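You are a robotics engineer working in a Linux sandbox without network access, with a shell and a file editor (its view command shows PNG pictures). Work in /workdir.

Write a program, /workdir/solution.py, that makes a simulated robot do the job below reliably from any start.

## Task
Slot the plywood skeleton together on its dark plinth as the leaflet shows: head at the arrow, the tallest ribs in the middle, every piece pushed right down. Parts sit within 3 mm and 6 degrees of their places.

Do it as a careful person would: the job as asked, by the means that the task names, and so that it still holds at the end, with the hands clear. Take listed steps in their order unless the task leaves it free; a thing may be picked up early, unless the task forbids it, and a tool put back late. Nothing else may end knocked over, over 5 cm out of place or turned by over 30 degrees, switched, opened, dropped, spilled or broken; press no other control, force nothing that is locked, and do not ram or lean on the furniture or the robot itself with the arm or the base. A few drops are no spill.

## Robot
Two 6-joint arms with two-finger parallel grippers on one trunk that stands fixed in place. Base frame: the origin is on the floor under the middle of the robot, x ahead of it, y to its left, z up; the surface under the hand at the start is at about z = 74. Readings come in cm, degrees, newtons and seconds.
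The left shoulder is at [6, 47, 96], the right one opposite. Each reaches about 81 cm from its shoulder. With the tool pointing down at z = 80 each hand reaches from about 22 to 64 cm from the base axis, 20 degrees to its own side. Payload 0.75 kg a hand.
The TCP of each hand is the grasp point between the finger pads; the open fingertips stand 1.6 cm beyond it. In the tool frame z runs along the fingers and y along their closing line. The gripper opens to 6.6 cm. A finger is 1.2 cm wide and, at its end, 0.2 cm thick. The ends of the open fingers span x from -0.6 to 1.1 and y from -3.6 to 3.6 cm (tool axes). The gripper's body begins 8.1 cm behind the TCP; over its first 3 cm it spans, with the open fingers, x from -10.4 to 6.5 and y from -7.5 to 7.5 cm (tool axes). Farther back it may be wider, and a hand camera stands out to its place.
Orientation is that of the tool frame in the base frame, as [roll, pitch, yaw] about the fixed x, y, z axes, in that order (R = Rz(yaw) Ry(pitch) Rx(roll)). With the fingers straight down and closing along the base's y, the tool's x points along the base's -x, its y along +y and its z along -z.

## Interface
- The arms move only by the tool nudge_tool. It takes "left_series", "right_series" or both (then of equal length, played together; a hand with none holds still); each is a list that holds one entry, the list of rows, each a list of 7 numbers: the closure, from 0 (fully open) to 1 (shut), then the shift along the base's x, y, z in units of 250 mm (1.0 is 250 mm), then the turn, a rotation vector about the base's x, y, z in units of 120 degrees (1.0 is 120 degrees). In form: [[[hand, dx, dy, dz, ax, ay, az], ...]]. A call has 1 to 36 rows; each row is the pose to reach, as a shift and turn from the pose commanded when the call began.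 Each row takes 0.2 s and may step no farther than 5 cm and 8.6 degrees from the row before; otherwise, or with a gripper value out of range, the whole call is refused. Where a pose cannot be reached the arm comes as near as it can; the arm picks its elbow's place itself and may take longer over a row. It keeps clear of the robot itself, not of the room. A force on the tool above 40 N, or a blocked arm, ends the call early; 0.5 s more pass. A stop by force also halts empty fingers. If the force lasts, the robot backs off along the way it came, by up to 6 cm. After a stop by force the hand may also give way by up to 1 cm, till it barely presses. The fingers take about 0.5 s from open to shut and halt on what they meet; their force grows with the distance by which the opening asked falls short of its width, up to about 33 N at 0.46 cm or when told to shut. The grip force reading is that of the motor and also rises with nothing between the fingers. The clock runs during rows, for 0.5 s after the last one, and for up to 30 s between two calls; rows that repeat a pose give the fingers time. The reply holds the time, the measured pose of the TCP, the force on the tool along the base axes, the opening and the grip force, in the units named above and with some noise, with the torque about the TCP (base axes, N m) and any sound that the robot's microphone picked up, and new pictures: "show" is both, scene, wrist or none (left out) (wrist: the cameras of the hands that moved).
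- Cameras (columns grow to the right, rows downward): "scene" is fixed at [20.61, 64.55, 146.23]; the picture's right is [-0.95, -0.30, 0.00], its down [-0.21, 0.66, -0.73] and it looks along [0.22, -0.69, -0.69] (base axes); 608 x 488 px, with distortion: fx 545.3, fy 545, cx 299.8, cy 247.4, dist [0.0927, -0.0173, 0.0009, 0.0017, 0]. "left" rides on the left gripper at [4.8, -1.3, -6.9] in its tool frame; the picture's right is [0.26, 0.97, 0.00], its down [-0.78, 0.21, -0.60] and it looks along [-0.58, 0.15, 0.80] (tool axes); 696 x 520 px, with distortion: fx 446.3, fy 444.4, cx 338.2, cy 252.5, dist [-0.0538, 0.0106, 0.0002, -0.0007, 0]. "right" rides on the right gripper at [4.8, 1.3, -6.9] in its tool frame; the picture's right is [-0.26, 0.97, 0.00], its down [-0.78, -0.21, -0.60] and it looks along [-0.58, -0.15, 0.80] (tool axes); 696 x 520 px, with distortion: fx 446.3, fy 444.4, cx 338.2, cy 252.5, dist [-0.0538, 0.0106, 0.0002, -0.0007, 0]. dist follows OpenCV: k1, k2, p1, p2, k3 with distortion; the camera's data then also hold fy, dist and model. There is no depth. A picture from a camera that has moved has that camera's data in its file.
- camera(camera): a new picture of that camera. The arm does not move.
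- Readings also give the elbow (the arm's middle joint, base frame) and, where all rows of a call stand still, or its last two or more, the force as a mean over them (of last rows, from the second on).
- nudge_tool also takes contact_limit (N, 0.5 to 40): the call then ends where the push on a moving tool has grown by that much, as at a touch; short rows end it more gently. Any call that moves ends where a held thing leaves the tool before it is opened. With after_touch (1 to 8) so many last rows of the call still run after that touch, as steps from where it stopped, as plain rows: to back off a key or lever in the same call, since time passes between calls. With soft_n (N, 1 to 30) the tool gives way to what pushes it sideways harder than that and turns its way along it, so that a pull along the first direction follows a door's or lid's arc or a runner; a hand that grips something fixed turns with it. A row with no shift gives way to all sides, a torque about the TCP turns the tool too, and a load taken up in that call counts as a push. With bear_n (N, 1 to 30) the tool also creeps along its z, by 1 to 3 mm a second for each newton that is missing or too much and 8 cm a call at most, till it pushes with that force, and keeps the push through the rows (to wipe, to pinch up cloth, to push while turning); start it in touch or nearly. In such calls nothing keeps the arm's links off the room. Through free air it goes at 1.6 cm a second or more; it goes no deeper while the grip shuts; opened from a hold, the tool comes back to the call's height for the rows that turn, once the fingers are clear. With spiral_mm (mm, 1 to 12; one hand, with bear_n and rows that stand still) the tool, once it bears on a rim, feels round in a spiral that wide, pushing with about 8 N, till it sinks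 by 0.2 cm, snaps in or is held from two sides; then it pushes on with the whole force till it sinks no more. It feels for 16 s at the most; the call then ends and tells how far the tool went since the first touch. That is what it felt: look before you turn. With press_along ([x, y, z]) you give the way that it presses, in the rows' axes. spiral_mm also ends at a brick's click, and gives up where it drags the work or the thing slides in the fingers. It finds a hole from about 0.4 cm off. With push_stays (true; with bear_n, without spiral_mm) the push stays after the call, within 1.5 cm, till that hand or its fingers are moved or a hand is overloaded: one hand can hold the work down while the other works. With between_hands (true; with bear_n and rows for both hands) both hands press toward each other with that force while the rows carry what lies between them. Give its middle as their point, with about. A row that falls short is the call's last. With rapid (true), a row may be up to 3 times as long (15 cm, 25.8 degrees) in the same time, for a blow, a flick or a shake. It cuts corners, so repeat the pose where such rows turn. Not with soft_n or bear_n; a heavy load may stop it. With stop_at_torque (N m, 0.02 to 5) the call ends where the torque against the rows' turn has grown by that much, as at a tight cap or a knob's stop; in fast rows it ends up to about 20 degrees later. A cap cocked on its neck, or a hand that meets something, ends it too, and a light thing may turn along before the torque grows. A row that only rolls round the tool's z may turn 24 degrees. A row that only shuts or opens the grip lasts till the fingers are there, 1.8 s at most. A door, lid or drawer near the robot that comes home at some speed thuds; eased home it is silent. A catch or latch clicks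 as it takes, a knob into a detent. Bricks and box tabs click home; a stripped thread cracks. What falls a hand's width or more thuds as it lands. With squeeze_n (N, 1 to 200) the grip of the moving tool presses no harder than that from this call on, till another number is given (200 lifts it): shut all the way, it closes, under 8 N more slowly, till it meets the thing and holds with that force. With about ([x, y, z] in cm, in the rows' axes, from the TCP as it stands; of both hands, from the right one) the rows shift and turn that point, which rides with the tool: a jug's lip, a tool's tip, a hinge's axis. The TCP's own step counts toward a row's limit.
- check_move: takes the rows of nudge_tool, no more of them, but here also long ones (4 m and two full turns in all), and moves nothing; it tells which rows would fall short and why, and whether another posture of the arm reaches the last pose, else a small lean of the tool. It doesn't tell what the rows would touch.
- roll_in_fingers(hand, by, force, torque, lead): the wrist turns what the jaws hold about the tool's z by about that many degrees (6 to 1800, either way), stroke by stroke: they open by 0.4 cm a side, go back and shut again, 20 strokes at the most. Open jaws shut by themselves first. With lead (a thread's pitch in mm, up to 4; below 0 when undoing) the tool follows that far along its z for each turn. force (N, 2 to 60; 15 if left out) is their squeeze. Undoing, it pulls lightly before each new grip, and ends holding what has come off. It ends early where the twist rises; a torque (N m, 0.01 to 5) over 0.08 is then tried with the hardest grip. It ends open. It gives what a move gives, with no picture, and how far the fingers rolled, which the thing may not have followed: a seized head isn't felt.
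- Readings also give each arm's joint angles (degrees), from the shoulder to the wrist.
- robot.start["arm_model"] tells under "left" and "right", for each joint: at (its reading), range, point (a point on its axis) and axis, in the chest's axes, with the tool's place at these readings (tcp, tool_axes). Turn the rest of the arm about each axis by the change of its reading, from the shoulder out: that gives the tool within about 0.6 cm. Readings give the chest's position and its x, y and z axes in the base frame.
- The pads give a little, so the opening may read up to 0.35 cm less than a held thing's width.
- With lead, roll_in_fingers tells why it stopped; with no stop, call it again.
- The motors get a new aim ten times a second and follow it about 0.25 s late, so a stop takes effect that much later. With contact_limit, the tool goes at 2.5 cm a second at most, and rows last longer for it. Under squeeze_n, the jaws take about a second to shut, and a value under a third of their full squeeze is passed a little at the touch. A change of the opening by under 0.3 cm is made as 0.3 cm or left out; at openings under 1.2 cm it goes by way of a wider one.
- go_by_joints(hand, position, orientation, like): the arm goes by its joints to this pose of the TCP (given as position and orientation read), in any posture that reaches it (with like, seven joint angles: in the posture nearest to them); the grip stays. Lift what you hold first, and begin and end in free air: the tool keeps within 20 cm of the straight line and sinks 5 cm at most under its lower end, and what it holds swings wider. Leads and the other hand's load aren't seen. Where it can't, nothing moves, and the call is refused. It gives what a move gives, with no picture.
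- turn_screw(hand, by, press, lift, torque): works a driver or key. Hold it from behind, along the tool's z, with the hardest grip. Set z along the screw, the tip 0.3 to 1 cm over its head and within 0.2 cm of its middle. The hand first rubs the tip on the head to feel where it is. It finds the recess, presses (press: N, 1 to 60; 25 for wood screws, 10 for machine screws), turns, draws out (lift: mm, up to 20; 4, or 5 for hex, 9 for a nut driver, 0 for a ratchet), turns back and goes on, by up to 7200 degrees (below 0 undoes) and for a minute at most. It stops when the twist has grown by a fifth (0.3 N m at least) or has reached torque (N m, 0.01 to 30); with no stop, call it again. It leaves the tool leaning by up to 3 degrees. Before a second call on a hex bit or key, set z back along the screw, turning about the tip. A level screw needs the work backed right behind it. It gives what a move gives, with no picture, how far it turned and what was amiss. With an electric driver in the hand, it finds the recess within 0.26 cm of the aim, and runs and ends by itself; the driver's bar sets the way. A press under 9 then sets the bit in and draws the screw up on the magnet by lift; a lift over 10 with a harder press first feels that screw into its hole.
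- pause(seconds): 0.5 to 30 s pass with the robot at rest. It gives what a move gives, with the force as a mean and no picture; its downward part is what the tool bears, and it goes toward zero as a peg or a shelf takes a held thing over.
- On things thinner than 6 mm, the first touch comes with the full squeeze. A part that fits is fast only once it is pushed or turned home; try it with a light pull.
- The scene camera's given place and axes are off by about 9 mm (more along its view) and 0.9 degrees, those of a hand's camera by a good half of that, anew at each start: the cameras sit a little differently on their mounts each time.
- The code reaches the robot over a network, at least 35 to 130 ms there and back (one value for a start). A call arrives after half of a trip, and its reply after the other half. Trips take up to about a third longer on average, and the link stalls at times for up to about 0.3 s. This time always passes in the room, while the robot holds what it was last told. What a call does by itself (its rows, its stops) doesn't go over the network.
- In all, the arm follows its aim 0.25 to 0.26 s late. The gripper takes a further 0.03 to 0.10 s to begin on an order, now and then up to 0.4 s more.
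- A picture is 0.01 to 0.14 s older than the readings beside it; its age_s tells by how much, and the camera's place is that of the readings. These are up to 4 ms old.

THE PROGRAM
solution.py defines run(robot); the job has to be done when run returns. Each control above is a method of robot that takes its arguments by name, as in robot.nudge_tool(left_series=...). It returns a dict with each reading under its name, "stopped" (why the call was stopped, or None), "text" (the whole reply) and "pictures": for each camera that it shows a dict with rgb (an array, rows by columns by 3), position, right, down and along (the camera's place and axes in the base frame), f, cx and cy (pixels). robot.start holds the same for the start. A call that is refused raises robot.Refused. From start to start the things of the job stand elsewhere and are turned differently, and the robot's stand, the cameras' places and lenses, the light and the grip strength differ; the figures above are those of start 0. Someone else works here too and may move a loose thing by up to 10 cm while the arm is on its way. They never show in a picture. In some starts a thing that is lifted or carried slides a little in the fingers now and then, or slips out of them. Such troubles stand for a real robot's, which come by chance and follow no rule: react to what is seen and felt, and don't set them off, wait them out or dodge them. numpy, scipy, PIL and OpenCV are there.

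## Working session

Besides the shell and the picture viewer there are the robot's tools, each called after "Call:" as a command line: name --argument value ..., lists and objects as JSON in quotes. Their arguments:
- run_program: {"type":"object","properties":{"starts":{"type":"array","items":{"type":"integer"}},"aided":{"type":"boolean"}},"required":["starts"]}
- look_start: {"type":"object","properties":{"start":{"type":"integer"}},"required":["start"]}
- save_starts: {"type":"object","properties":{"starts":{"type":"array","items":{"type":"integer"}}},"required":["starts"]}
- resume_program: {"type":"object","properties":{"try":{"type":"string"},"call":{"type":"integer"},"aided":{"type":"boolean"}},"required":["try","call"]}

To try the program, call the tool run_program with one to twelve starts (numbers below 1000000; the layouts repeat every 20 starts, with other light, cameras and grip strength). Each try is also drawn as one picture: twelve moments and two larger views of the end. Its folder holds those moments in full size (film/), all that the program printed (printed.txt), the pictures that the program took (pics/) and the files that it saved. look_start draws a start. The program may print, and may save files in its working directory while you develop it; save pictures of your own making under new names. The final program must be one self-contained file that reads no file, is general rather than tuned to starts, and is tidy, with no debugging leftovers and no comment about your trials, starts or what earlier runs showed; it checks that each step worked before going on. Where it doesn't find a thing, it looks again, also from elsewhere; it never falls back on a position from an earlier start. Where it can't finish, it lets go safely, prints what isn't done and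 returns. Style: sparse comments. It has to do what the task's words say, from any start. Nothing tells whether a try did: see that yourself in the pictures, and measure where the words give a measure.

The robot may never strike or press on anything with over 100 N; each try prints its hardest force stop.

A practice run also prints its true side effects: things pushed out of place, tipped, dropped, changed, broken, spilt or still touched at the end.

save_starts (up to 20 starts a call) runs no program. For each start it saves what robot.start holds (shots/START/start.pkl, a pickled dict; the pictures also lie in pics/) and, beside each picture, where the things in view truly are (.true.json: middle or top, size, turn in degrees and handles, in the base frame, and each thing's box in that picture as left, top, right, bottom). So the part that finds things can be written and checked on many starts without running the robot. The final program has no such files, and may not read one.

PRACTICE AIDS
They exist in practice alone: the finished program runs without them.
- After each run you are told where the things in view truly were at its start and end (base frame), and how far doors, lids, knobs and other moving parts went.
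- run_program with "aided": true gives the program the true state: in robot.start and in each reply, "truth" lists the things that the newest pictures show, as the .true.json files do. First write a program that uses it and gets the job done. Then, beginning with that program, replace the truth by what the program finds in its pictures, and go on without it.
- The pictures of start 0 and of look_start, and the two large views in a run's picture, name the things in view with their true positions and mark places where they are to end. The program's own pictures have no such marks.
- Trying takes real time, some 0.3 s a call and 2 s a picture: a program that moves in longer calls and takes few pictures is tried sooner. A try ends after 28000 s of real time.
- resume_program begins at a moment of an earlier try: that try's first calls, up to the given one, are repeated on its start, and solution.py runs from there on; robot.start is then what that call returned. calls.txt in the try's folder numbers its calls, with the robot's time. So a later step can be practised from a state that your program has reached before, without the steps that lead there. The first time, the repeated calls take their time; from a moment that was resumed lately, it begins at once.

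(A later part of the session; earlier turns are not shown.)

```bash
cd /workdir; cat src/d_world.py src/e_arm.py
```

```text
# ---------------------------------------------------------------- what is known

class Body:
    """A thing whose pose is known, relative to its parent, up to a twist in the filter's state."""

    def __init__(self, world, name, shape=None):
        self.world, self.name, self.shape = world, name, shape
        self.slot = world.allot(np.zeros(6))
        self.parent, self.base = None, np.eye(4)

    def local(self):
        return self.base @ twist(self.world.x[self.slot])

    def pose(self):
        return self.parent.pose() @ self.local() if self.parent else self.local()

    def jacobian(self):
        J = self.parent.jacobian() if self.parent else np.zeros((6, len(self.world.x)))
        J[:, self.slot] += adjoint(self.pose())
        return J

    def attach(self, parent, local, sigma, frame=np.eye(4)):
        world = self.world
        self.parent, self.base = parent, local
        world.x[self.slot] = world.P[self.slot] = world.P[:, self.slot] = 0
        self.loosen(sigma, frame)
        return self

    def loosen(self, sigma, frame=np.eye(4)):
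        A = adjoint(frame) * sigma
        self.world.P[self.slot, self.slot] += A @ A.T

    def offset(self, forebear):
        return np.eye(4) if self is forebear else self.parent.offset(forebear) @ self.local()

    def root(self):
        return self.parent.root() if isinstance(self.parent, Body) and self.parent.shape else self

    def family(self):
        return [self] + [kin for body in self.world.bodies if body.parent is self for kin in body.family()]


def without_swell(G, weight, bare):
    """The weighted rows, less what a blur that swells or shrinks the outline could explain."""
    rim = weight * bare
    return G * weight[:, None] - np.outer(rim, rim @ G) / (rim.sum() + 1 / 0.2 ** 2)


class World:
    def __init__(self, robot):
        self.robot, self.reply = robot, robot.start
        self.x, self.P = np.zeros(0), np.zeros((0, 0))
        self.table = Body(self, 'table').attach(None, shift(z=74), (0, 0, 0.5, 0.05, 0.05, 0))
        self.arms = [Arm(self, 'left'), Arm(self, 'right')]
        self.bodies = []

    def allot(self, sigma):
        n = len(self.x)
        self.x, self.P = np.r_[self.x, 0 * sigma], np.pad(self.P, (0, len(sigma)))
        self.P[n:, n:] = np.diag(np.square(sigma))
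        return slice(n, len(self.x))

    def add(self, name, shape):
        self.bodies.append(Body(self, name, shape))
        return self.bodies[-1]

    def known(self):
        return [body for body in self.bodies if body.parent and body.root().parent]

    def other(self, arm):
        return self.arms[arm is self.arms[0]]

    def snapshot(self):
        return self.x.copy(), self.P.copy(), [(body.parent, body.base) for body in self.bodies]

    def restore(self, snapshot):
        self.x, self.P = snapshot[0].copy(), snapshot[1].copy()
        for body, link in zip(self.bodies, snapshot[2]):
            body.parent, body.base = link

    def read(self, reply):
        self.reply = reply
        for arm in self.arms:
            arm.read(reply)

    def look(self, arm, picture=None):
        view = View(picture or self.robot.camera(camera=arm.side)['pictures'][arm.side])
        view.arm, view.reply, arm.view = arm, self.reply, view
        arm.mount_found = arm.mount_found or self.find_mount(view)
        self.draw(view, [])
        view.free = cv2.erode(np.uint8(view.item < 0), np.ones((13, 13))) > 0
        return view

    def draw(self, view, bodies):
        to_camera = inv(view.arm.camera.pose())
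        items = [(body.shape, body.pose()) for body in bodies]
        items += view.arm.pieces() + self.other(view.arm).pieces()
        view.render([(shape, to_camera @ T) for shape, T in items])

    def relative(self, body, other):
        """How the state moves the body against the other one, along the body's axes."""
        return adjoint(inv(body.pose())) @ (body.jacobian() - other.jacobian())

    def observe(self, view, bodies, least=0.5):
        """Fits the bodies one after another; gives for each the share of its edges that were found."""
        scene, drawn, shares = self.known(), None, {}

        def samples(body):
            nonlocal drawn
            to_camera = inv(view.arm.camera.pose())
            marks = np.array([apply(to_camera @ b.pose(), b.shape.points[::9]).mean(0) for b in scene])
            marks = np.r_[view.pixels(marks) * (marks[:, 2:] > 3), view.pixels(apply(to_camera @ body.pose(), body.shape.points))]
            if drawn is None or abs(marks[:len(scene)] - drawn[0]).max() > 1.2 or \
                    (drawn[2] is body and abs(marks[len(scene):] - drawn[1])[view.inside(drawn[1])].max(initial=0) > 1.2):
                self.draw(view, scene)
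                drawn = marks[:len(scene)], marks[len(scene):], body
            elif drawn[2] is not body:
                drawn = drawn[0], marks[len(scene):], body
            return view.samples(body.shape, to_camera @ body.pose(), scene.index(body))

        for body in bodies:
            shares[body] = self.track(view, body, body.shape.colour, samples, least)
        return shares

    def evidence(self, view, body, shape, local=np.eye(4)):
        """How many of the shape's edge points show and how many are missing, if it stood there in the body's place."""
        to_camera = inv(view.arm.camera.pose())
        items = [(shape, body.pose() @ local)] + [(b.shape, b.pose()) for b in self.known() if b is not body]
        items = [(shape, to_camera @ T) for shape, T in items + view.arm.pieces() + self.other(view.arm).pieces()]
        view.render(items)
        P, N, _ = view.samples(*items[0], 0)
        if not len(P):
            return np.zeros(2)
        found, weight = view.edges(view.pixels(apply(items[0][1], P)), N, 2)
        return np.bincount((abs(found) > 1.2) | (weight < 0.3), minlength=2)

    def track(self, view, body, colour, samples, least):
        """One update of the filter. Gives None if too little shows, and 0 if it does not fit."""
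        camera, start = view.arm.camera, self.x.copy()
        P, N, bare = samples(body)
        if len(P) < 14:
            return None
        H = self.relative(body, camera)
        spread = H @ self.P @ H.T + 1e-8 * np.eye(6)
        guess = view.search(colour, P, N, bare, inv(camera.pose()) @ body.pose(), spread)
        self.x = start + self.P @ H.T @ np.linalg.solve(spread, guess)
        wide = norm(view.motion(P, inv(camera.pose()) @ body.pose())[1] @ guess, axis=1).max() > 8
        for reach in (8, 5, 3, 2) if wide else (4, 2):
            P, N, bare = samples(body)
            if len(P) < 14:
                self.x = start
                return None
            u, G = view.motion(P, inv(camera.pose()) @ body.pose())
            G = (G * N[..., None]).sum(1)
            found, weight = view.edges(u, N, reach)
            if colour in ('wood', 'black'):
                weight = weight * view.at(view.colours[colour], u + (found[:, None] - 2.5) * N)
            H = self.relative(body, camera)
            spread, done, step = H @ self.P @ H.T, H @ (self.x - start), np.zeros(6)
            for width in np.geomspace(reach * 0.7, max(0.6, reach / 5), 5):
                w = weight / (1 + ((found - G @ step) / width) ** 2) ** 2 / 0.3 ** 2 / max(1, len(P) / 40)
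                weighted = without_swell(G, w, bare).T
                information = weighted @ G
                gain = np.linalg.inv(np.eye(6) + information @ spread)
                pull = gain @ (weighted @ found + information @ done)
                step = spread @ pull - done
            self.x = start + self.P @ H.T @ pull
        share = np.mean((abs(found - G @ step) < 0.9) & (weight > 0.3))
        surprise = pull @ spread @ pull
        if share < min(least + 0.008 * surprise, 0.9) or surprise > 40:
            self.x = start
            return 0.0
        self.P -= self.P @ H.T @ gain @ information @ H @ self.P
        self.P = (self.P + self.P.T) / 2
        return share

    def find_mount(self, view):
        """Finds the camera's place on its hand from the outline of the fingers."""
        arm = view.arm

        def samples(_):
            M, P, N = inv(arm.camera.local()), [], []
            for side, shape in zip((1, -1), arm.fingers):
                apart = np.array([0, side * arm.gap / 2, 0])
                middle = view.pixels(apply(M, apart + (-0.1, 0.3 * side, -1.2)))
                for (a, b), count in zip(shape.rim + apart, (30, 8, 30)):
                    ua, ub = view.pixels(apply(M, [a, b]))
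                    normal = (ub - ua)[::-1] * (1, -1) / norm(ub - ua)
                    P += list(np.linspace(a, b, count + 4)[2:-2])
                    N += [normal * np.sign(normal @ (ua - middle))] * count
            P, N = np.array(P), np.array(N)
            shown = view.inside(view.pixels(apply(M, P)), 8)
            return P[shown], N[shown], np.ones(shown.sum(), bool)

        return self.track(view, arm, 'black', samples, 0.45)


# ---------------------------------------------------------------- arms

JOINTS = [0, 1, 3, 4, 5, 6]
TIPS = shift(0.39, 0, 1.52)
DOWN = turn(y=180)
WRIST = (-0.39, 0, -21.5)
OPEN, EMPTY, LONGEST = 6.6, 0.2, 59.3
WANDER = np.array([0.07, 0.07, 0.07, 0.17, 0.17, 0.17])
AIM = np.array([0.05, 0.05, 0.12, 0.15, 0.15, 0.05])
IN_HAND = np.array([0.15, 0.05, 0.15, 1.5, 2.5, 1.8])


class Arm:
    """Poses are those of the hand's frame (between the fingertips), as the filter believes them."""

    def __init__(self, world, side):
        self.world, self.side, self.sign = world, side, 1 if side == 'left' else -1
        start = world.robot.start
        model, chest = start['arm_model'][side], np.array(start['chest position'])
        self.zero, self.range = np.array(model['at'])[JOINTS], np.array(model['range'])[JOINTS]
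        self.pivots, axes = np.array(model['point'])[JOINTS] + chest, np.array(model['axis'])[JOINTS]
        self.axes = axes / norm(axes, axis=1)[:, None]
        self.tool = pose(model['tcp'] + chest, Rotation.from_matrix(np.transpose(model['tool_axes'])).as_matrix())
        self.errors = world.allot(np.array([2, 2, 2, 2, 2, 2, 0, 1, 1.5, 1.5, 1.5, 0.0]))
        self.wander = world.allot(WANDER)
        self.q, self.opening, self.mount_found, self.failed = self.zero, OPEN, False, []
        self.read(start)
        self.home, self.aim, self.aim_doubt = self.q, self.q + 0.75 * self.friction(self.q)[0], np.diag(AIM ** 2)
        picture = start['pictures'][side]
        given = pose(picture['position'], np.c_[picture['right'], picture['down'], picture['along']])
        mount = inv(self.reading @ TIPS) @ given
        mount = pose((4.4, -1.26 * self.sign, -8.435), Rotation.from_matrix(mount[:3, :3]).as_matrix())
        self.camera = Body(world, 'camera').attach(self, mount, (0.4, 0.4, 0.65, 0.4, 0.4, 0.4))
        self.fingers, self.palm = [finger(1), finger(-1)], palm(self.sign)

    def chain(self, q):
        """The tool's pose, and each joint's axis and a point on it."""
        R, t, axes, pivots = np.eye(3), np.zeros(3), [], []
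        for axis, pivot, angle in zip(self.axes, self.pivots, q - self.zero):
            axes.append(R @ axis)
            pivots.append(R @ pivot + t)
            step = rot(axis * angle)
            t, R = t + R @ (pivot - step @ pivot), R @ step
        return pose(t, R) @ self.tool, np.array(axes), np.array(pivots)

    @staticmethod
    def levers(axes, pivots, point):
        return (axes[:, 0] * (point[1] - pivots[:, 1]) - axes[:, 1] * (point[0] - pivots[:, 0])) / 40

    def hand(self, q):
        T, axes, pivots = self.chain(q)
        errors, levers = self.world.x[self.errors], self.levers(axes, pivots, T[:3, 3])
        T, axes, pivots = self.chain(q + errors[:6] - errors[6:] * levers)
        return T @ TIPS @ twist(self.world.x[self.wander]), axes, pivots, levers

    def pose(self):
        key = self.q.tobytes() + self.world.x[self.errors.start:self.wander.stop].tobytes()
        if key != getattr(self, 'key', None):
            self.key, self.posed = key, self.hand(self.q)
        return self.posed[0].copy()

    def jacobian(self):
        J = np.zeros((6, len(self.world.x)))
        J[:, self.wander] = adjoint(self.pose())
        _, axes, pivots, levers = self.posed
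        screws = np.c_[np.cross(pivots, axes) * RAD, axes].T
        J[:, self.errors] = np.c_[screws, -screws * levers]
        return J

    def pieces(self, T=None, gap=None):
        T, gap = self.pose() if T is None else T, self.gap if gap is None else gap
        return [(self.palm, T)] + [(shape, T @ shift(y=side * gap / 2)) for side, shape in zip((1, -1), self.fingers)]

    def load(self):
        return next((body for body in self.world.bodies if body.parent is self), None)

    def hold(self, part, local):
        part.attach(self, local, IN_HAND, inv(local))

    def cloud(self, gap=None, loaded=True):
        """Points on the hand and on what it holds, in the hand's frame."""
        items = self.pieces(np.eye(4), gap) + [(body.shape, body.local()) for body in [self.load()] if body and loaded]
        return np.vstack([apply(T, shape.points) for shape, T in items])

    def sweep(self):
        """The cloud, and where the long backbone would hang after a slide in the fingers."""
        if not (load := self.load()) or load.name != 'backbone':
            return self.cloud()
        held = apply(load.local(), load.shape.points)
        return np.r_[self.cloud(), held - np.outer(0.7 + 0.07 * norm(held, axis=1), load.local()[:3, 2])]

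    def links(self, q):
        pivots = self.hand(q)[2]
        return np.r_[np.linspace(pivots[1], pivots[2], 10), np.linspace(pivots[2], pivots[4], 12)]

    def stretch(self, T):
        return norm(apply(T, WRIST) - self.pivots[1])

    def reach(self, T, margin=1.0):
        """Joint angles that reach the pose with something to spare, or None."""
        if not 22 < self.stretch(T) < LONGEST + 2.5:
            return None
        q, miss = self.solve(T, self.home)
        shoulder, wrist = self.chain(q)[2][[1, 4]]
        spare = min((q - self.range[:, 0]).min(), (self.range[:, 1] - q).min(), q[4] - 12, wrist[0] - 1,
                    4 + 4 * (LONGEST - norm(wrist - shoulder)))
        return q if miss < 0.1 and spare > 4 * margin else None

    def solve(self, goal, q, model=None):
        """Joint angles for the pose, starting from q, and by how much they miss it."""
        weights = np.array([1, 1, 1, 0.35, 0.35, 0.35])
        for _ in range(40):
            T, axes, pivots = (model or self.hand)(q)[:3]
            miss = offset(T, goal) * weights
            J = np.c_[np.cross(axes, T[:3, 3] - pivots) * RAD, axes].T * weights[:, None]
            step = np.linalg.solve(J.T @ J + 2e-4 * np.eye(6), J.T @ miss)
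            q, before = np.clip(q + step / max(1, abs(step).max() / 20), *self.range.T), q
            if abs(q - before).max() < 0.01:
                break
        return q, norm(miss)

    def read(self, reply):
        turned = Rotation.from_euler('xyz', reply[self.side + '_orientation'], degrees=True)
        self.reading = pose(reply[self.side + '_position'], turned.as_matrix())
        self.gap = reply[self.side + '_finger_gap']
        self.force = np.array(reply[self.side + '_contact_force'])
        q = self.solve(self.reading, np.array(reply[self.side + '_joint angles'])[JOINTS], self.chain)[0]
        world, kept = self.world, np.exp(-(norm(q - self.q) + 0.2) / 40)
        world.x[self.wander] *= kept
        world.P[self.wander] *= kept
        world.P[:, self.wander] *= kept
        world.P[self.wander, self.wander] += np.diag((1 - kept ** 2) * WANDER ** 2)
        self.q = q

    def friction(self, q):
        """The aim that holds each joint against its weight, and the further aim that sets it moving."""
        T, axes, pivots = self.chain(q)
        lever = self.levers(axes, pivots, 0.6 * T[:3, 3] + 0.4 * pivots[4])
        return lever * (0, 1.15, 0.45, 1.3, 0.7, 0), (0.16, 0.3, 0.35, 0.1, 0.2, 0.19) + abs(lever) * (0, 0.68, 0.1, 0.45, 0.3, 0)

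    def aim_for(self, q, ways):
        weight, slack = self.friction(q)
        return q + weight + ways * slack

    def learn_aim(self, ways):
        """Rows are steps from a commanded pose that no reading tells; a free move sharpens the guess of it."""
        T, axes, pivots = self.chain(self.q)
        joints = np.linalg.pinv(np.c_[np.cross(axes, T[:3, 3] - pivots) * RAD, axes @ T[:3, :3]].T)
        H = joints * abs(ways)[:, None]
        gain = self.aim_doubt @ H.T @ np.linalg.inv(H @ self.aim_doubt @ H.T + 0.3 ** 2 * np.eye(6))
        self.aim = self.aim - joints @ gain @ np.clip(self.aim - self.aim_for(self.q, ways), -2, 2)
        self.aim_doubt = self.aim_doubt - gain @ H @ self.aim_doubt

    def play(self, aims, **options):
        """Sends joint aims as rows."""
        poses, before = [], self.chain(self.aim)[0]
        for aim in aims:
            T = self.chain(aim)[0]
            d = offset(before, T)
            count = int(max(norm(d[:3]) / 4.8, norm(d[3:]) / 8.3)) + 1
            poses += [moved(before, d * (i + 1) / count) for i in range(count)]
            before = T
        before = self.chain(self.aim)[0]
        for part in np.array_split(poses, (len(poses) + 35) // 36):
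            rows = [[1 - self.opening / OPEN, *(offset(before, T) / np.repeat((25, 120), 3)).tolist()] for T in part]
            try:
                reply = self.world.robot.nudge_tool(**{self.side + '_series': [rows]}, **options)
            except self.world.robot.Refused as refusal:
                raise Trouble(f'a move of the {self.side} arm was refused: {refusal}')
            self.world.read(reply)
            before = part[-1]
            if reply['stopped']:
                for arm in self.world.arms:
                    arm.aim, arm.aim_doubt = arm.q, np.diag(AIM ** 2)
                raise Trouble(f'the {self.side} arm was {reply["stopped"]}')
            if 'out of reach' in reply['text']:
                self.aim, self.aim_doubt = self.aim_for(self.q, 0), np.diag((8 * AIM) ** 2)
                raise Trouble(f'the {self.side} arm fell short')
        self.aim = aims[-1]
        if (part := self.load()) and self.gap < EMPTY:
            part.parent = None
            raise Trouble(f'the {part.name} slipped out of the fingers')

    def glide(self, path):
        """Moves through close joint angles, taking up each joint's slack where it turns round."""
        start = before = mark = self.q
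        ways, aims = np.zeros(6), []
        for q in path:
            going = abs(q - mark) > 0.045
            turned = going & (np.sign(q - mark) != ways)
            ways, mark = np.where(going, np.sign(q - mark), ways), np.where(going, q, mark)
            if not aims and len(path) > 1 and turned[1:3].any():
                aims.append(self.aim_for(before, 0.8 * ways))
            aims.append(self.aim_for(q, ways))
            before = q
        self.play(aims + aims[-1:] * int(norm(before - start) > 4))
        return ways

    def follow(self, poses):
        path = [self.q]
        for T in poses:
            path.append(self.solve(T, path[-1])[0])
        self.glide(path[1:])

    def move(self, goal, step=1.0):
        here = self.pose()
        d = offset(here, goal)
        count = max(int(max(norm(d[:3]), norm(d[3:]) / 3) / step + 0.99), 1)
        self.follow([moved(here, d * (i + 1) / count) for i in range(count)])

    def miss(self, goal, point=(0, 0, 0)):
        return norm(offset(self.pose() @ pose(point), goal @ pose(point)) * (1, 1, 0.4, 0.06, 0.06, 0.06))

    def settle(self, goal, within, point=(0, 0, 0), tries=5):
        """Moves until that point of the hand is within the distance of its goal."""
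        for _ in range(tries):
            if self.miss(goal, point) < within:
                break
            self.move(goal)

    def jaws(self, opening, squeeze=200):
        """As the fingers open from a hold, the arm stops pushing."""
        aim = self.aim_for(self.q, 0) if opening and not self.opening else self.aim
        self.opening = float(np.clip(opening, 0, OPEN))
        self.play([aim] * 2, squeeze_n=squeeze)

    def open(self):
        if self.gap < OPEN - 0.5:
            self.jaws(OPEN)


def hand_at(p, yaw, tilt):
    """Fingers down, then tilted to point toward the heading `yaw`; the camera trails on the near side."""
    return pose(p) @ turn(z=yaw) @ turn(y=-tilt) @ DOWN
```

```bash
cd /workdir; cat src/f_find.py
```

```text
# ---------------------------------------------------------------- finding things

CELL = 0.4
GRID_X, GRID_Y = np.arange(14, 82, CELL), np.arange(-60, 60, CELL)
CORNER = np.array([GRID_X[0], GRID_Y[0], 0])
ON_TABLE = np.array([1, 1, 0.01, 0.03, 0.03, 3.0])
IN_GROOVE = np.array([0.35, 0.04, 0.01, 1.2, 0.2, 0.6])
NUDGED = np.array([0.15, 0.15, 0.005, 0.02, 0.02, 0.7])
SEATED = np.array([0.06, 0.06, 0.15, 1.5, 1.2, 1.5])
FALLEN = np.array([0.25, 0.3, 0.25, 5, 4, 5])


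def recalled(world, views):
    """Yields the views, each with the arms as they stood when it was taken."""
    now = world.reply
    try:
        for view in views:
            world.read(view.reply)
            yield view
    finally:
        world.read(now)


def mosaic(world, views, colours, height):
    """How much each spot at that height above the table shows one of the colours."""
    total, count = 0.4 * 0.05, 0.05
    for view in recalled(world, views):
        shade = np.max([view.colours[colour] for colour in colours], 0)
        value, seen = view.plan(shade, inv(world.table.pose()) @ view.arm.camera.pose(), GRID_X[:, None], GRID_Y, height)
        total, count = total + value * seen, count + seen
    return (total / count).astype(np.float32)


def best_places(layers, count, yaws):
    """Matches layers of (map, [(polygon, weight)]) at all places; gives scores with poses on the table."""
    reach = int(max(norm(polygon, axis=1).max() for _, areas in layers for polygon, _ in areas) / CELL) + 1
    scores = []
    for yaw in yaws:
        score = 0
        for shade, areas in layers:
            kernel = np.zeros((2 * reach + 1,) * 2, np.float32)
            for polygon, weight in areas:
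                mask = np.zeros(kernel.shape, np.uint8)
                corners = (np.array(polygon) @ rot((0, 0, yaw))[:2, :2].T / CELL + reach)[:, ::-1]
                cv2.fillPoly(mask, [np.round(corners * 16).astype(np.int32)], 1, shift=4)
                kernel += mask * np.float32(weight / mask.sum())
            score = score + cv2.filter2D(shade, -1, kernel, borderType=cv2.BORDER_CONSTANT)
        scores.append(score)
    scores, places = np.array(scores), []
    for _ in range(count):
        k, i, j = np.unravel_index(scores.argmax(), scores.shape)
        places.append((scores[k, i, j], shift(GRID_X[i], GRID_Y[j]) @ turn(z=yaws[k])))
        scores[abs((yaws - yaws[k] + 180) % 360 - 180) < 25, max(i - 6, 0):i + 7, max(j - 6, 0):j + 7] = -9
    return places


def framed(width, depth, rim=1.0):
    """A filled rectangle that counts for a match, in a frame that counts against it."""
    sides = [(rectangle(k * (width + rim + 0.4) / 2, 0, rim, depth), -0.2) for k in (1, -1)]
    sides += [(rectangle(0, k * (depth + rim + 0.4) / 2, width, rim), -0.2) for k in (1, -1)]
    return [(rectangle(0, 0, width - 0.4, depth - 0.4), 1)] + sides


def plinth_places(world, views):
    yaws = np.arange(0, 360, 4)
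    layers = [(mosaic(world, views, ['brown'], 1.4), framed(22.4, 10.8)),
              (mosaic(world, views, ['white'], 1.4), [(rectangle(-4.2, -4, 6.4, 1.6), 0.5)])]
    return best_places(layers, 2, yaws)


def rack_places(world, views, body):
    shade = mosaic(world, views, ['grey', 'wood'], body.shape.top)
    grid = np.stack(np.broadcast_arrays(GRID_X[:, None], GRID_Y, 0), -1)
    shade[GRID_X < 20] = 0
    for other in world.known():
        if other.name == 'rack':
            shade[(abs(apply(inv(other.local()), grid)) < (other.shape.length / 2, other.shape.width / 2, 9)).all(2)] = 0
    return best_places([(shade, framed(body.shape.length, body.shape.width))], 6, np.arange(-90, 90, 3))


def leaflet_places(world, views):
    areas = [(rectangle(2, 0, 3.6, 41), 1), (rectangle(-2, 0, 3.6, 41), -1)]
    areas += [(rectangle(1, y, 2, 3), -0.2) for y in (-23, 23)]
    return best_places([(mosaic(world, views, ['white'], 0), areas)], 2, np.arange(-60, 61, 3))


def holder_places(world, views):
    def stripe(x0, x1, weight):
        return [(rectangle((x0 + x1) / 2, y, x1 - x0, 0.5), weight * w) for y, w in ((0, 1), (2.5, -0.25), (-2.5, -0.25))]

    upper = stripe(-15, 10, 1) + stripe(13, 18, -0.2) + stripe(-20, -16.5, -0.2)
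    lower = stripe(8, 16, 0.4) + stripe(-18, -13, -0.2)
    layers = [(mosaic(world, views, ['wood'], z), areas) for z, areas in ((3.8, upper), (1.5, lower))]
    return best_places(layers, 4, np.arange(0, 360, 3))


def shown(view, shape, T):
    """A measure of how much of the shape is in the picture."""
    u = view.pixels(apply(inv(view.arm.camera.pose()) @ T, shape.points))
    return np.mean(view.inside(u) & view.at(view.free, u)) * np.ptp(u, axis=0).max() ** 0.3


def confirm(world, views, body, places, fitted, sigma=1.0, least=0.55):
    """Puts the body at that one of the places where its edges fit best."""
    def fit(place):
        body.attach(world.table, place, ON_TABLE * (sigma, sigma, 1, 1, 1, sigma))
        return sum(share or 0 for view in recalled(world, views) for share in world.observe(view, fitted).values())

    before, best, every = world.snapshot(), (least, None), views
    for _, place in places:
        if any(other.parent is world.table and other is not body and other.shape.colour != 'wood' and
               other.shape.distance(apply(inv(other.local()) @ place, [(0, 0, 1)]), 2) < 2 for other in world.bodies):
            continue
        views = best_views(world, every, fitted[0].shape, world.table.pose() @ place @ fitted[0].offset(body), 3)
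        score = fit(place) / len(views)
        if score > best[0]:
            best = score, world.snapshot()
        world.restore(before)
    if best[1]:
        world.restore(best[1])
    return bool(best[1])


def best_views(world, views, shape, T, count):
    ranks = [shown(view, shape, T) for view in recalled(world, views)]
    return [views[i] for i in np.argsort(ranks)[::-1][:count]]


def mean_share(shares, unseen):
    return np.mean([share for share in shares if share is not None] or unseen)


def refit(world, views, bodies):
    """Fits the bodies in all the views; gives those that do not fit where they should show."""
    shares = [world.observe(view, bodies) for view in recalled(world, views)]
    return [body for body in bodies if mean_share((found[body] for found in shares), 1) < 0.3]


def still_there(world, views, body):
    if body.parent:
        body.loosen(NUDGED * 2)
    return bool(body.parent) and not refit(world, best_views(world, views, body.shape, body.pose(), 4), [body])


def weigh(world, views, part):
    """Fits the piece; gives how many of its edge points show and how many are missing."""
    counts = np.zeros(2)
    for view in recalled(world, views):
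        world.observe(view, [part], 0.4)
        counts += world.evidence(view, part, part.shape)
    return counts


def find_at(world, views, part, base, poses, sigma):
    """Puts the piece on the base at that one of the poses where its edges fit best, if they fit anywhere."""
    before, best = world.snapshot(), (25, None)
    for T in poses:
        part.attach(base, inv(base.pose()) @ T, sigma, shift(z=part.shape.height / 2))
        near = best_views(world, views, part.shape, T, 6)
        if weigh(world, near, part) @ (1, -0.5) > 0:
            best = max(best, (weigh(world, near, part) @ (1, -2), world.snapshot()), key=lambda item: item[0])
        world.restore(before)
    if best[1]:
        world.restore(best[1])
    return bool(best[1])


def stray_wood(world, views):
    """For each cell of the space over the table: toward 1 if it shows wood that nothing known explains, -1 if empty."""
    cells = np.stack(np.meshgrid(GRID_X, GRID_Y, np.arange(0, 18, CELL), indexing='ij'), -1)
    scene, full, empty = world.known(), *np.zeros((2, *cells.shape[:3]))
    explains = np.array([body.shape.colour in ('wood', 'white') for body in scene] + [False] * 7, np.uint8)
    for view in recalled(world, views):
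        world.draw(view, scene)
        fresh = 1 - cv2.dilate(explains[view.item], np.ones((7, 7)))
        to_camera = inv(view.arm.camera.pose()) @ world.table.pose()
        for i, slab in enumerate(cells):
            C = apply(to_camera, slab)
            u = view.pixels(C)
            shows = view.inside(u) & view.at(view.free, u) & (C[..., 2] > 3)
            shows &= view.at(view.near, u) * (C[..., 2] - 0.4) < 1
            wood = view.at(view.colours['wood'], u)
            full[i] += shows * wood * view.at(fresh, u)
            empty[i] += shows * (1 - wood) * 2
    return (full - empty) / (full + empty + 1)


def stray_poses(wood, cells, shape, flat):
    """The poses near these cells, flat on the table or any, at which the piece fills wood and has none round it."""
    random, outline = np.random.default_rng(0), np.float32(shape.outline)
    spots = random.uniform(outline.min(0) - 1.5, outline.max(0) + 1.5, (3000, 2))
    depth = np.array([cv2.pointPolygonTest(outline, tuple(spot), True) for spot in spots])
    inner, outer = (np.insert(spots[chosen][:70], 1, 0, 1) for chosen in (depth > 0.1, abs(depth + 0.7) < 0.3))
    outer[::3] = inner[::3] + (0, 1.6, 0) * random.choice((1, -1), (24, 1))
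    middle = inner.mean(0)
    spots = np.r_[inner, outer] - middle

    def score(R, t):
        P = spots @ np.swapaxes(R, -1, -2) + t[..., None, :]
        values = map_coordinates(wood, np.moveaxis(P - CORNER, -1, 0) / CELL, order=1, cval=-1)
        return values[..., :70].mean(-1) - np.maximum(values[..., 70:], -0.5).mean(-1)

    def best(R, t, count, alike):
        chosen, order = [], np.argsort(-score(R, t))
        while len(order) and len(chosen) < count:
            chosen.append(i := order[0])
            order = order[(norm(t[order] - t[i], axis=1) > 2) | (norm(R[order] - R[i], axis=(1, 2)) > alike)]
        return R[chosen], t[chosen]

    angles = random.uniform(-180, 180, (20000, 3))
    angles[:, 1] = 90 * np.sign(angles[:, 1]) if flat else angles[:, 1]
    R = Rotation.from_euler('yxz', angles, True).as_matrix()
    t = random.choice(cells, len(R)) - np.einsum('nij,nj->ni', R, random.choice(spots[:70], len(R)))
    t[:, 2] = PLY / 2 if flat else t[:, 2]
    R, t = best(R, t, 30 if flat else 60, 0.9)
    for width in np.geomspace(0.5, 0.04, 16):
        turns, steps = random.standard_normal((2, len(R), 80, 3)) * width * (np.arange(80) > 0)[:, None]
        if flat:
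            turns[..., :2] = steps[..., 2] = 0
        turns = Rotation.from_rotvec(turns.reshape(-1, 3) / spots.std() / 3).as_matrix().reshape(-1, 80, 3, 3)
        R, t = turns @ R[:, None], t[:, None] + steps
        chosen = range(len(R)), score(R, t).argmax(1)
        R, t = R[chosen], t[chosen]
    return [pose(p, M) @ pose(-middle) for M, p in zip(*best(R, t, 4 if flat else 8, 0.4))]


def find_stray(world, views, part, near):
    """Tries a fallen piece in each clump of unexplained wood, in the order of their distance from a point."""
    wood = stray_wood(world, views)
    labels = label(wood > 0.45)[0]
    clumps = [np.argwhere(labels == k) * CELL + CORNER for k in np.flatnonzero(np.bincount(labels.ravel()) > 20)[1:]]
    for cells in sorted(clumps, key=lambda cells: norm(cells.mean(0) - near))[:8]:
        poses = [world.table.pose() @ T for flat in (True, False) for T in stray_poses(wood, cells, part.shape, flat)]
        if find_at(world, views, part, world.table, poses, FALLEN):
            return True
    return False


def name_parts(world, views, racks, parts):
    """Matches the pieces to the outlines that stand in the racks' grooves."""
    x, z = np.meshgrid(np.arange(-5, 5, 0.2), np.arange(1.3, 13, 0.2))
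    grooves = [(rack, shift(0, y, rack.shape.floor)) for rack in racks for y in rack.shape.grooves]
    wood = [[] for _ in grooves]
    for view in recalled(world, views):
        for found, (rack, local) in zip(wood, grooves):
            value, seen = view.plan(view.colours['wood'], inv(rack.pose() @ local) @ view.arm.camera.pose(), x, 0, z)
            found.append(np.where(seen, value, 0.8))
    wood = [np.sort(found, 0)[:2].mean(0) - 0.5 for found in wood]

    def mask(name, way, along):
        corners = (SHAPES[name].outline * (way, 1) + (along + 5, -1.3)) / 0.2
        return cv2.fillPoly(np.zeros(x.shape, np.uint8), [np.round(corners * 16).astype(np.int32)], 1, shift=4)

    def stand(part, g, s):
        (rack, local), (way, along) = grooves[g], stands[s]
        part.attach(rack, local @ shift(along) @ turn(z=180 * (way < 0)), IN_GROOVE)

    names = np.array([part.name for part in parts])
    stands = [(way, along) for way in (1, -1) for along in np.arange(-2.4, 2.5, 0.2)]
    scores = {name: np.einsum('gij,sij->gs', wood, [mask(name, *stand) for stand in stands]) for name in sorted(set(names))}
    table = np.array([scores[name].max(1) for name in names])
    tenants = {g: parts[k] for g, k in zip(*linear_sum_assignment(-table.T))}
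    for g, part in tenants.items():
        stand(part, g, scores[part.name][g].argmax())
    refit(world, views, list(tenants.values()))

    # The outlines overlap, so the likelier names are then weighed by their edges.
    before, votes, ways = world.snapshot(), np.full(table.shape, -999.0), {}
    for g, part in tenants.items():
        best = best_views(world, views, part.shape, part.pose(), 5)
        for name in (name for name in scores if name == part.name or scores[name][g].max() > table[:, g].max() - 60):
            part.shape = SHAPES[name]
            halves = np.arange(len(stands)).reshape(2, -1)[:1 + (name not in SYMMETRIC)]
            for s in (half[scores[name][g, half].argmax()] for half in halves):
                stand(part, g, s)
                ways[name, g] = max(ways.get((name, g), (-999, 0)), (weigh(world, best, part) @ (1, -1), s))
                votes[names == name, g] = ways[name, g][0]
                world.restore(before)
        part.shape = SHAPES[part.name]
    for part in parts:
        part.parent = None
    for g, k in zip(*linear_sum_assignment(-np.maximum(votes, 0).T)):
        if votes[k, g] > 0:
            stand(parts[k], g, ways[names[k], g][1])
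    refit(world, views, [part for part in parts if part.parent])


def face_arrow(world, views, body):
    """Turns the plinth round if its white arrow shows at the other end."""
    inner = np.array([[4, 1, 1], [2, 2, 2], [1, 3, 2], [1, 2, 3]]) @ np.array(ARROW) / 6
    contrast = 0
    for view in recalled(world, views):
        camera = inv(body.pose()) @ view.arm.camera.pose()
        for way in (1, -1):
            white, seen = view.plan(view.colours['white'], camera, *(way * inner.T), 1.4)
            contrast += way * (white * seen).sum()
    if contrast < 0:
        body.attach(world.table, body.local() @ turn(z=180), ON_TABLE * 0.3)
    return abs(contrast) > 1.5


def find_plinth(world, views, body):
    """Finds the plinth in one view, then brings the others into line with it, which calibrates the arms."""
    found = [(plinth_places(world, [view]), view) for view in views]
    before, best = world.snapshot(), (0.5, None)
    for places, first in sorted(found, key=lambda item: -item[0][0][0])[:4]:
        if confirm(world, [first], body, places, [body], 3, 0.85):
            shares = {}
            for least in (0.88, 0.88, 0.7):
                rest = [view for view in best_views(world, views, body.shape, body.pose(), None) if not shares.get(view)]
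                shares.update({view: world.observe(view, [body], least)[body] for view in recalled(world, rest)})
            score = min(mean_share((share for view, share in shares.items() if view.arm is arm), 0)
                        for arm in {view.arm for view in views})
            best = max(best, (score, world.snapshot()), key=lambda item: item[0])
        world.restore(before)
        if best[0] > 0.85:
            break
    if best[1]:
        world.restore(best[1])
    return bool(best[1]) and face_arrow(world, views, body)


def find_rack(world, views, body):
    """Finds a rack, and then how far it extends."""
    body.shape = rack(7)
    if not confirm(world, views, body, rack_places(world, views, body), [body]):
        return False
    options = [(rack(count), shift(y=3.6 * k)) for count, ks in ((7, (-1, 0, 1)), (8, (-1.5, -0.5, 0.5, 1.5))) for k in ks]
    scores = np.zeros(len(options))
    for view in recalled(world, views):
        if world.observe(view, [body])[body]:
            scores += [world.evidence(view, body, *option) @ (1, -1) for option in options]
    body.shape, local = options[scores.argmax()]
    body.attach(world.table, body.local() @ local, ON_TABLE * 0.2)
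    return True
```

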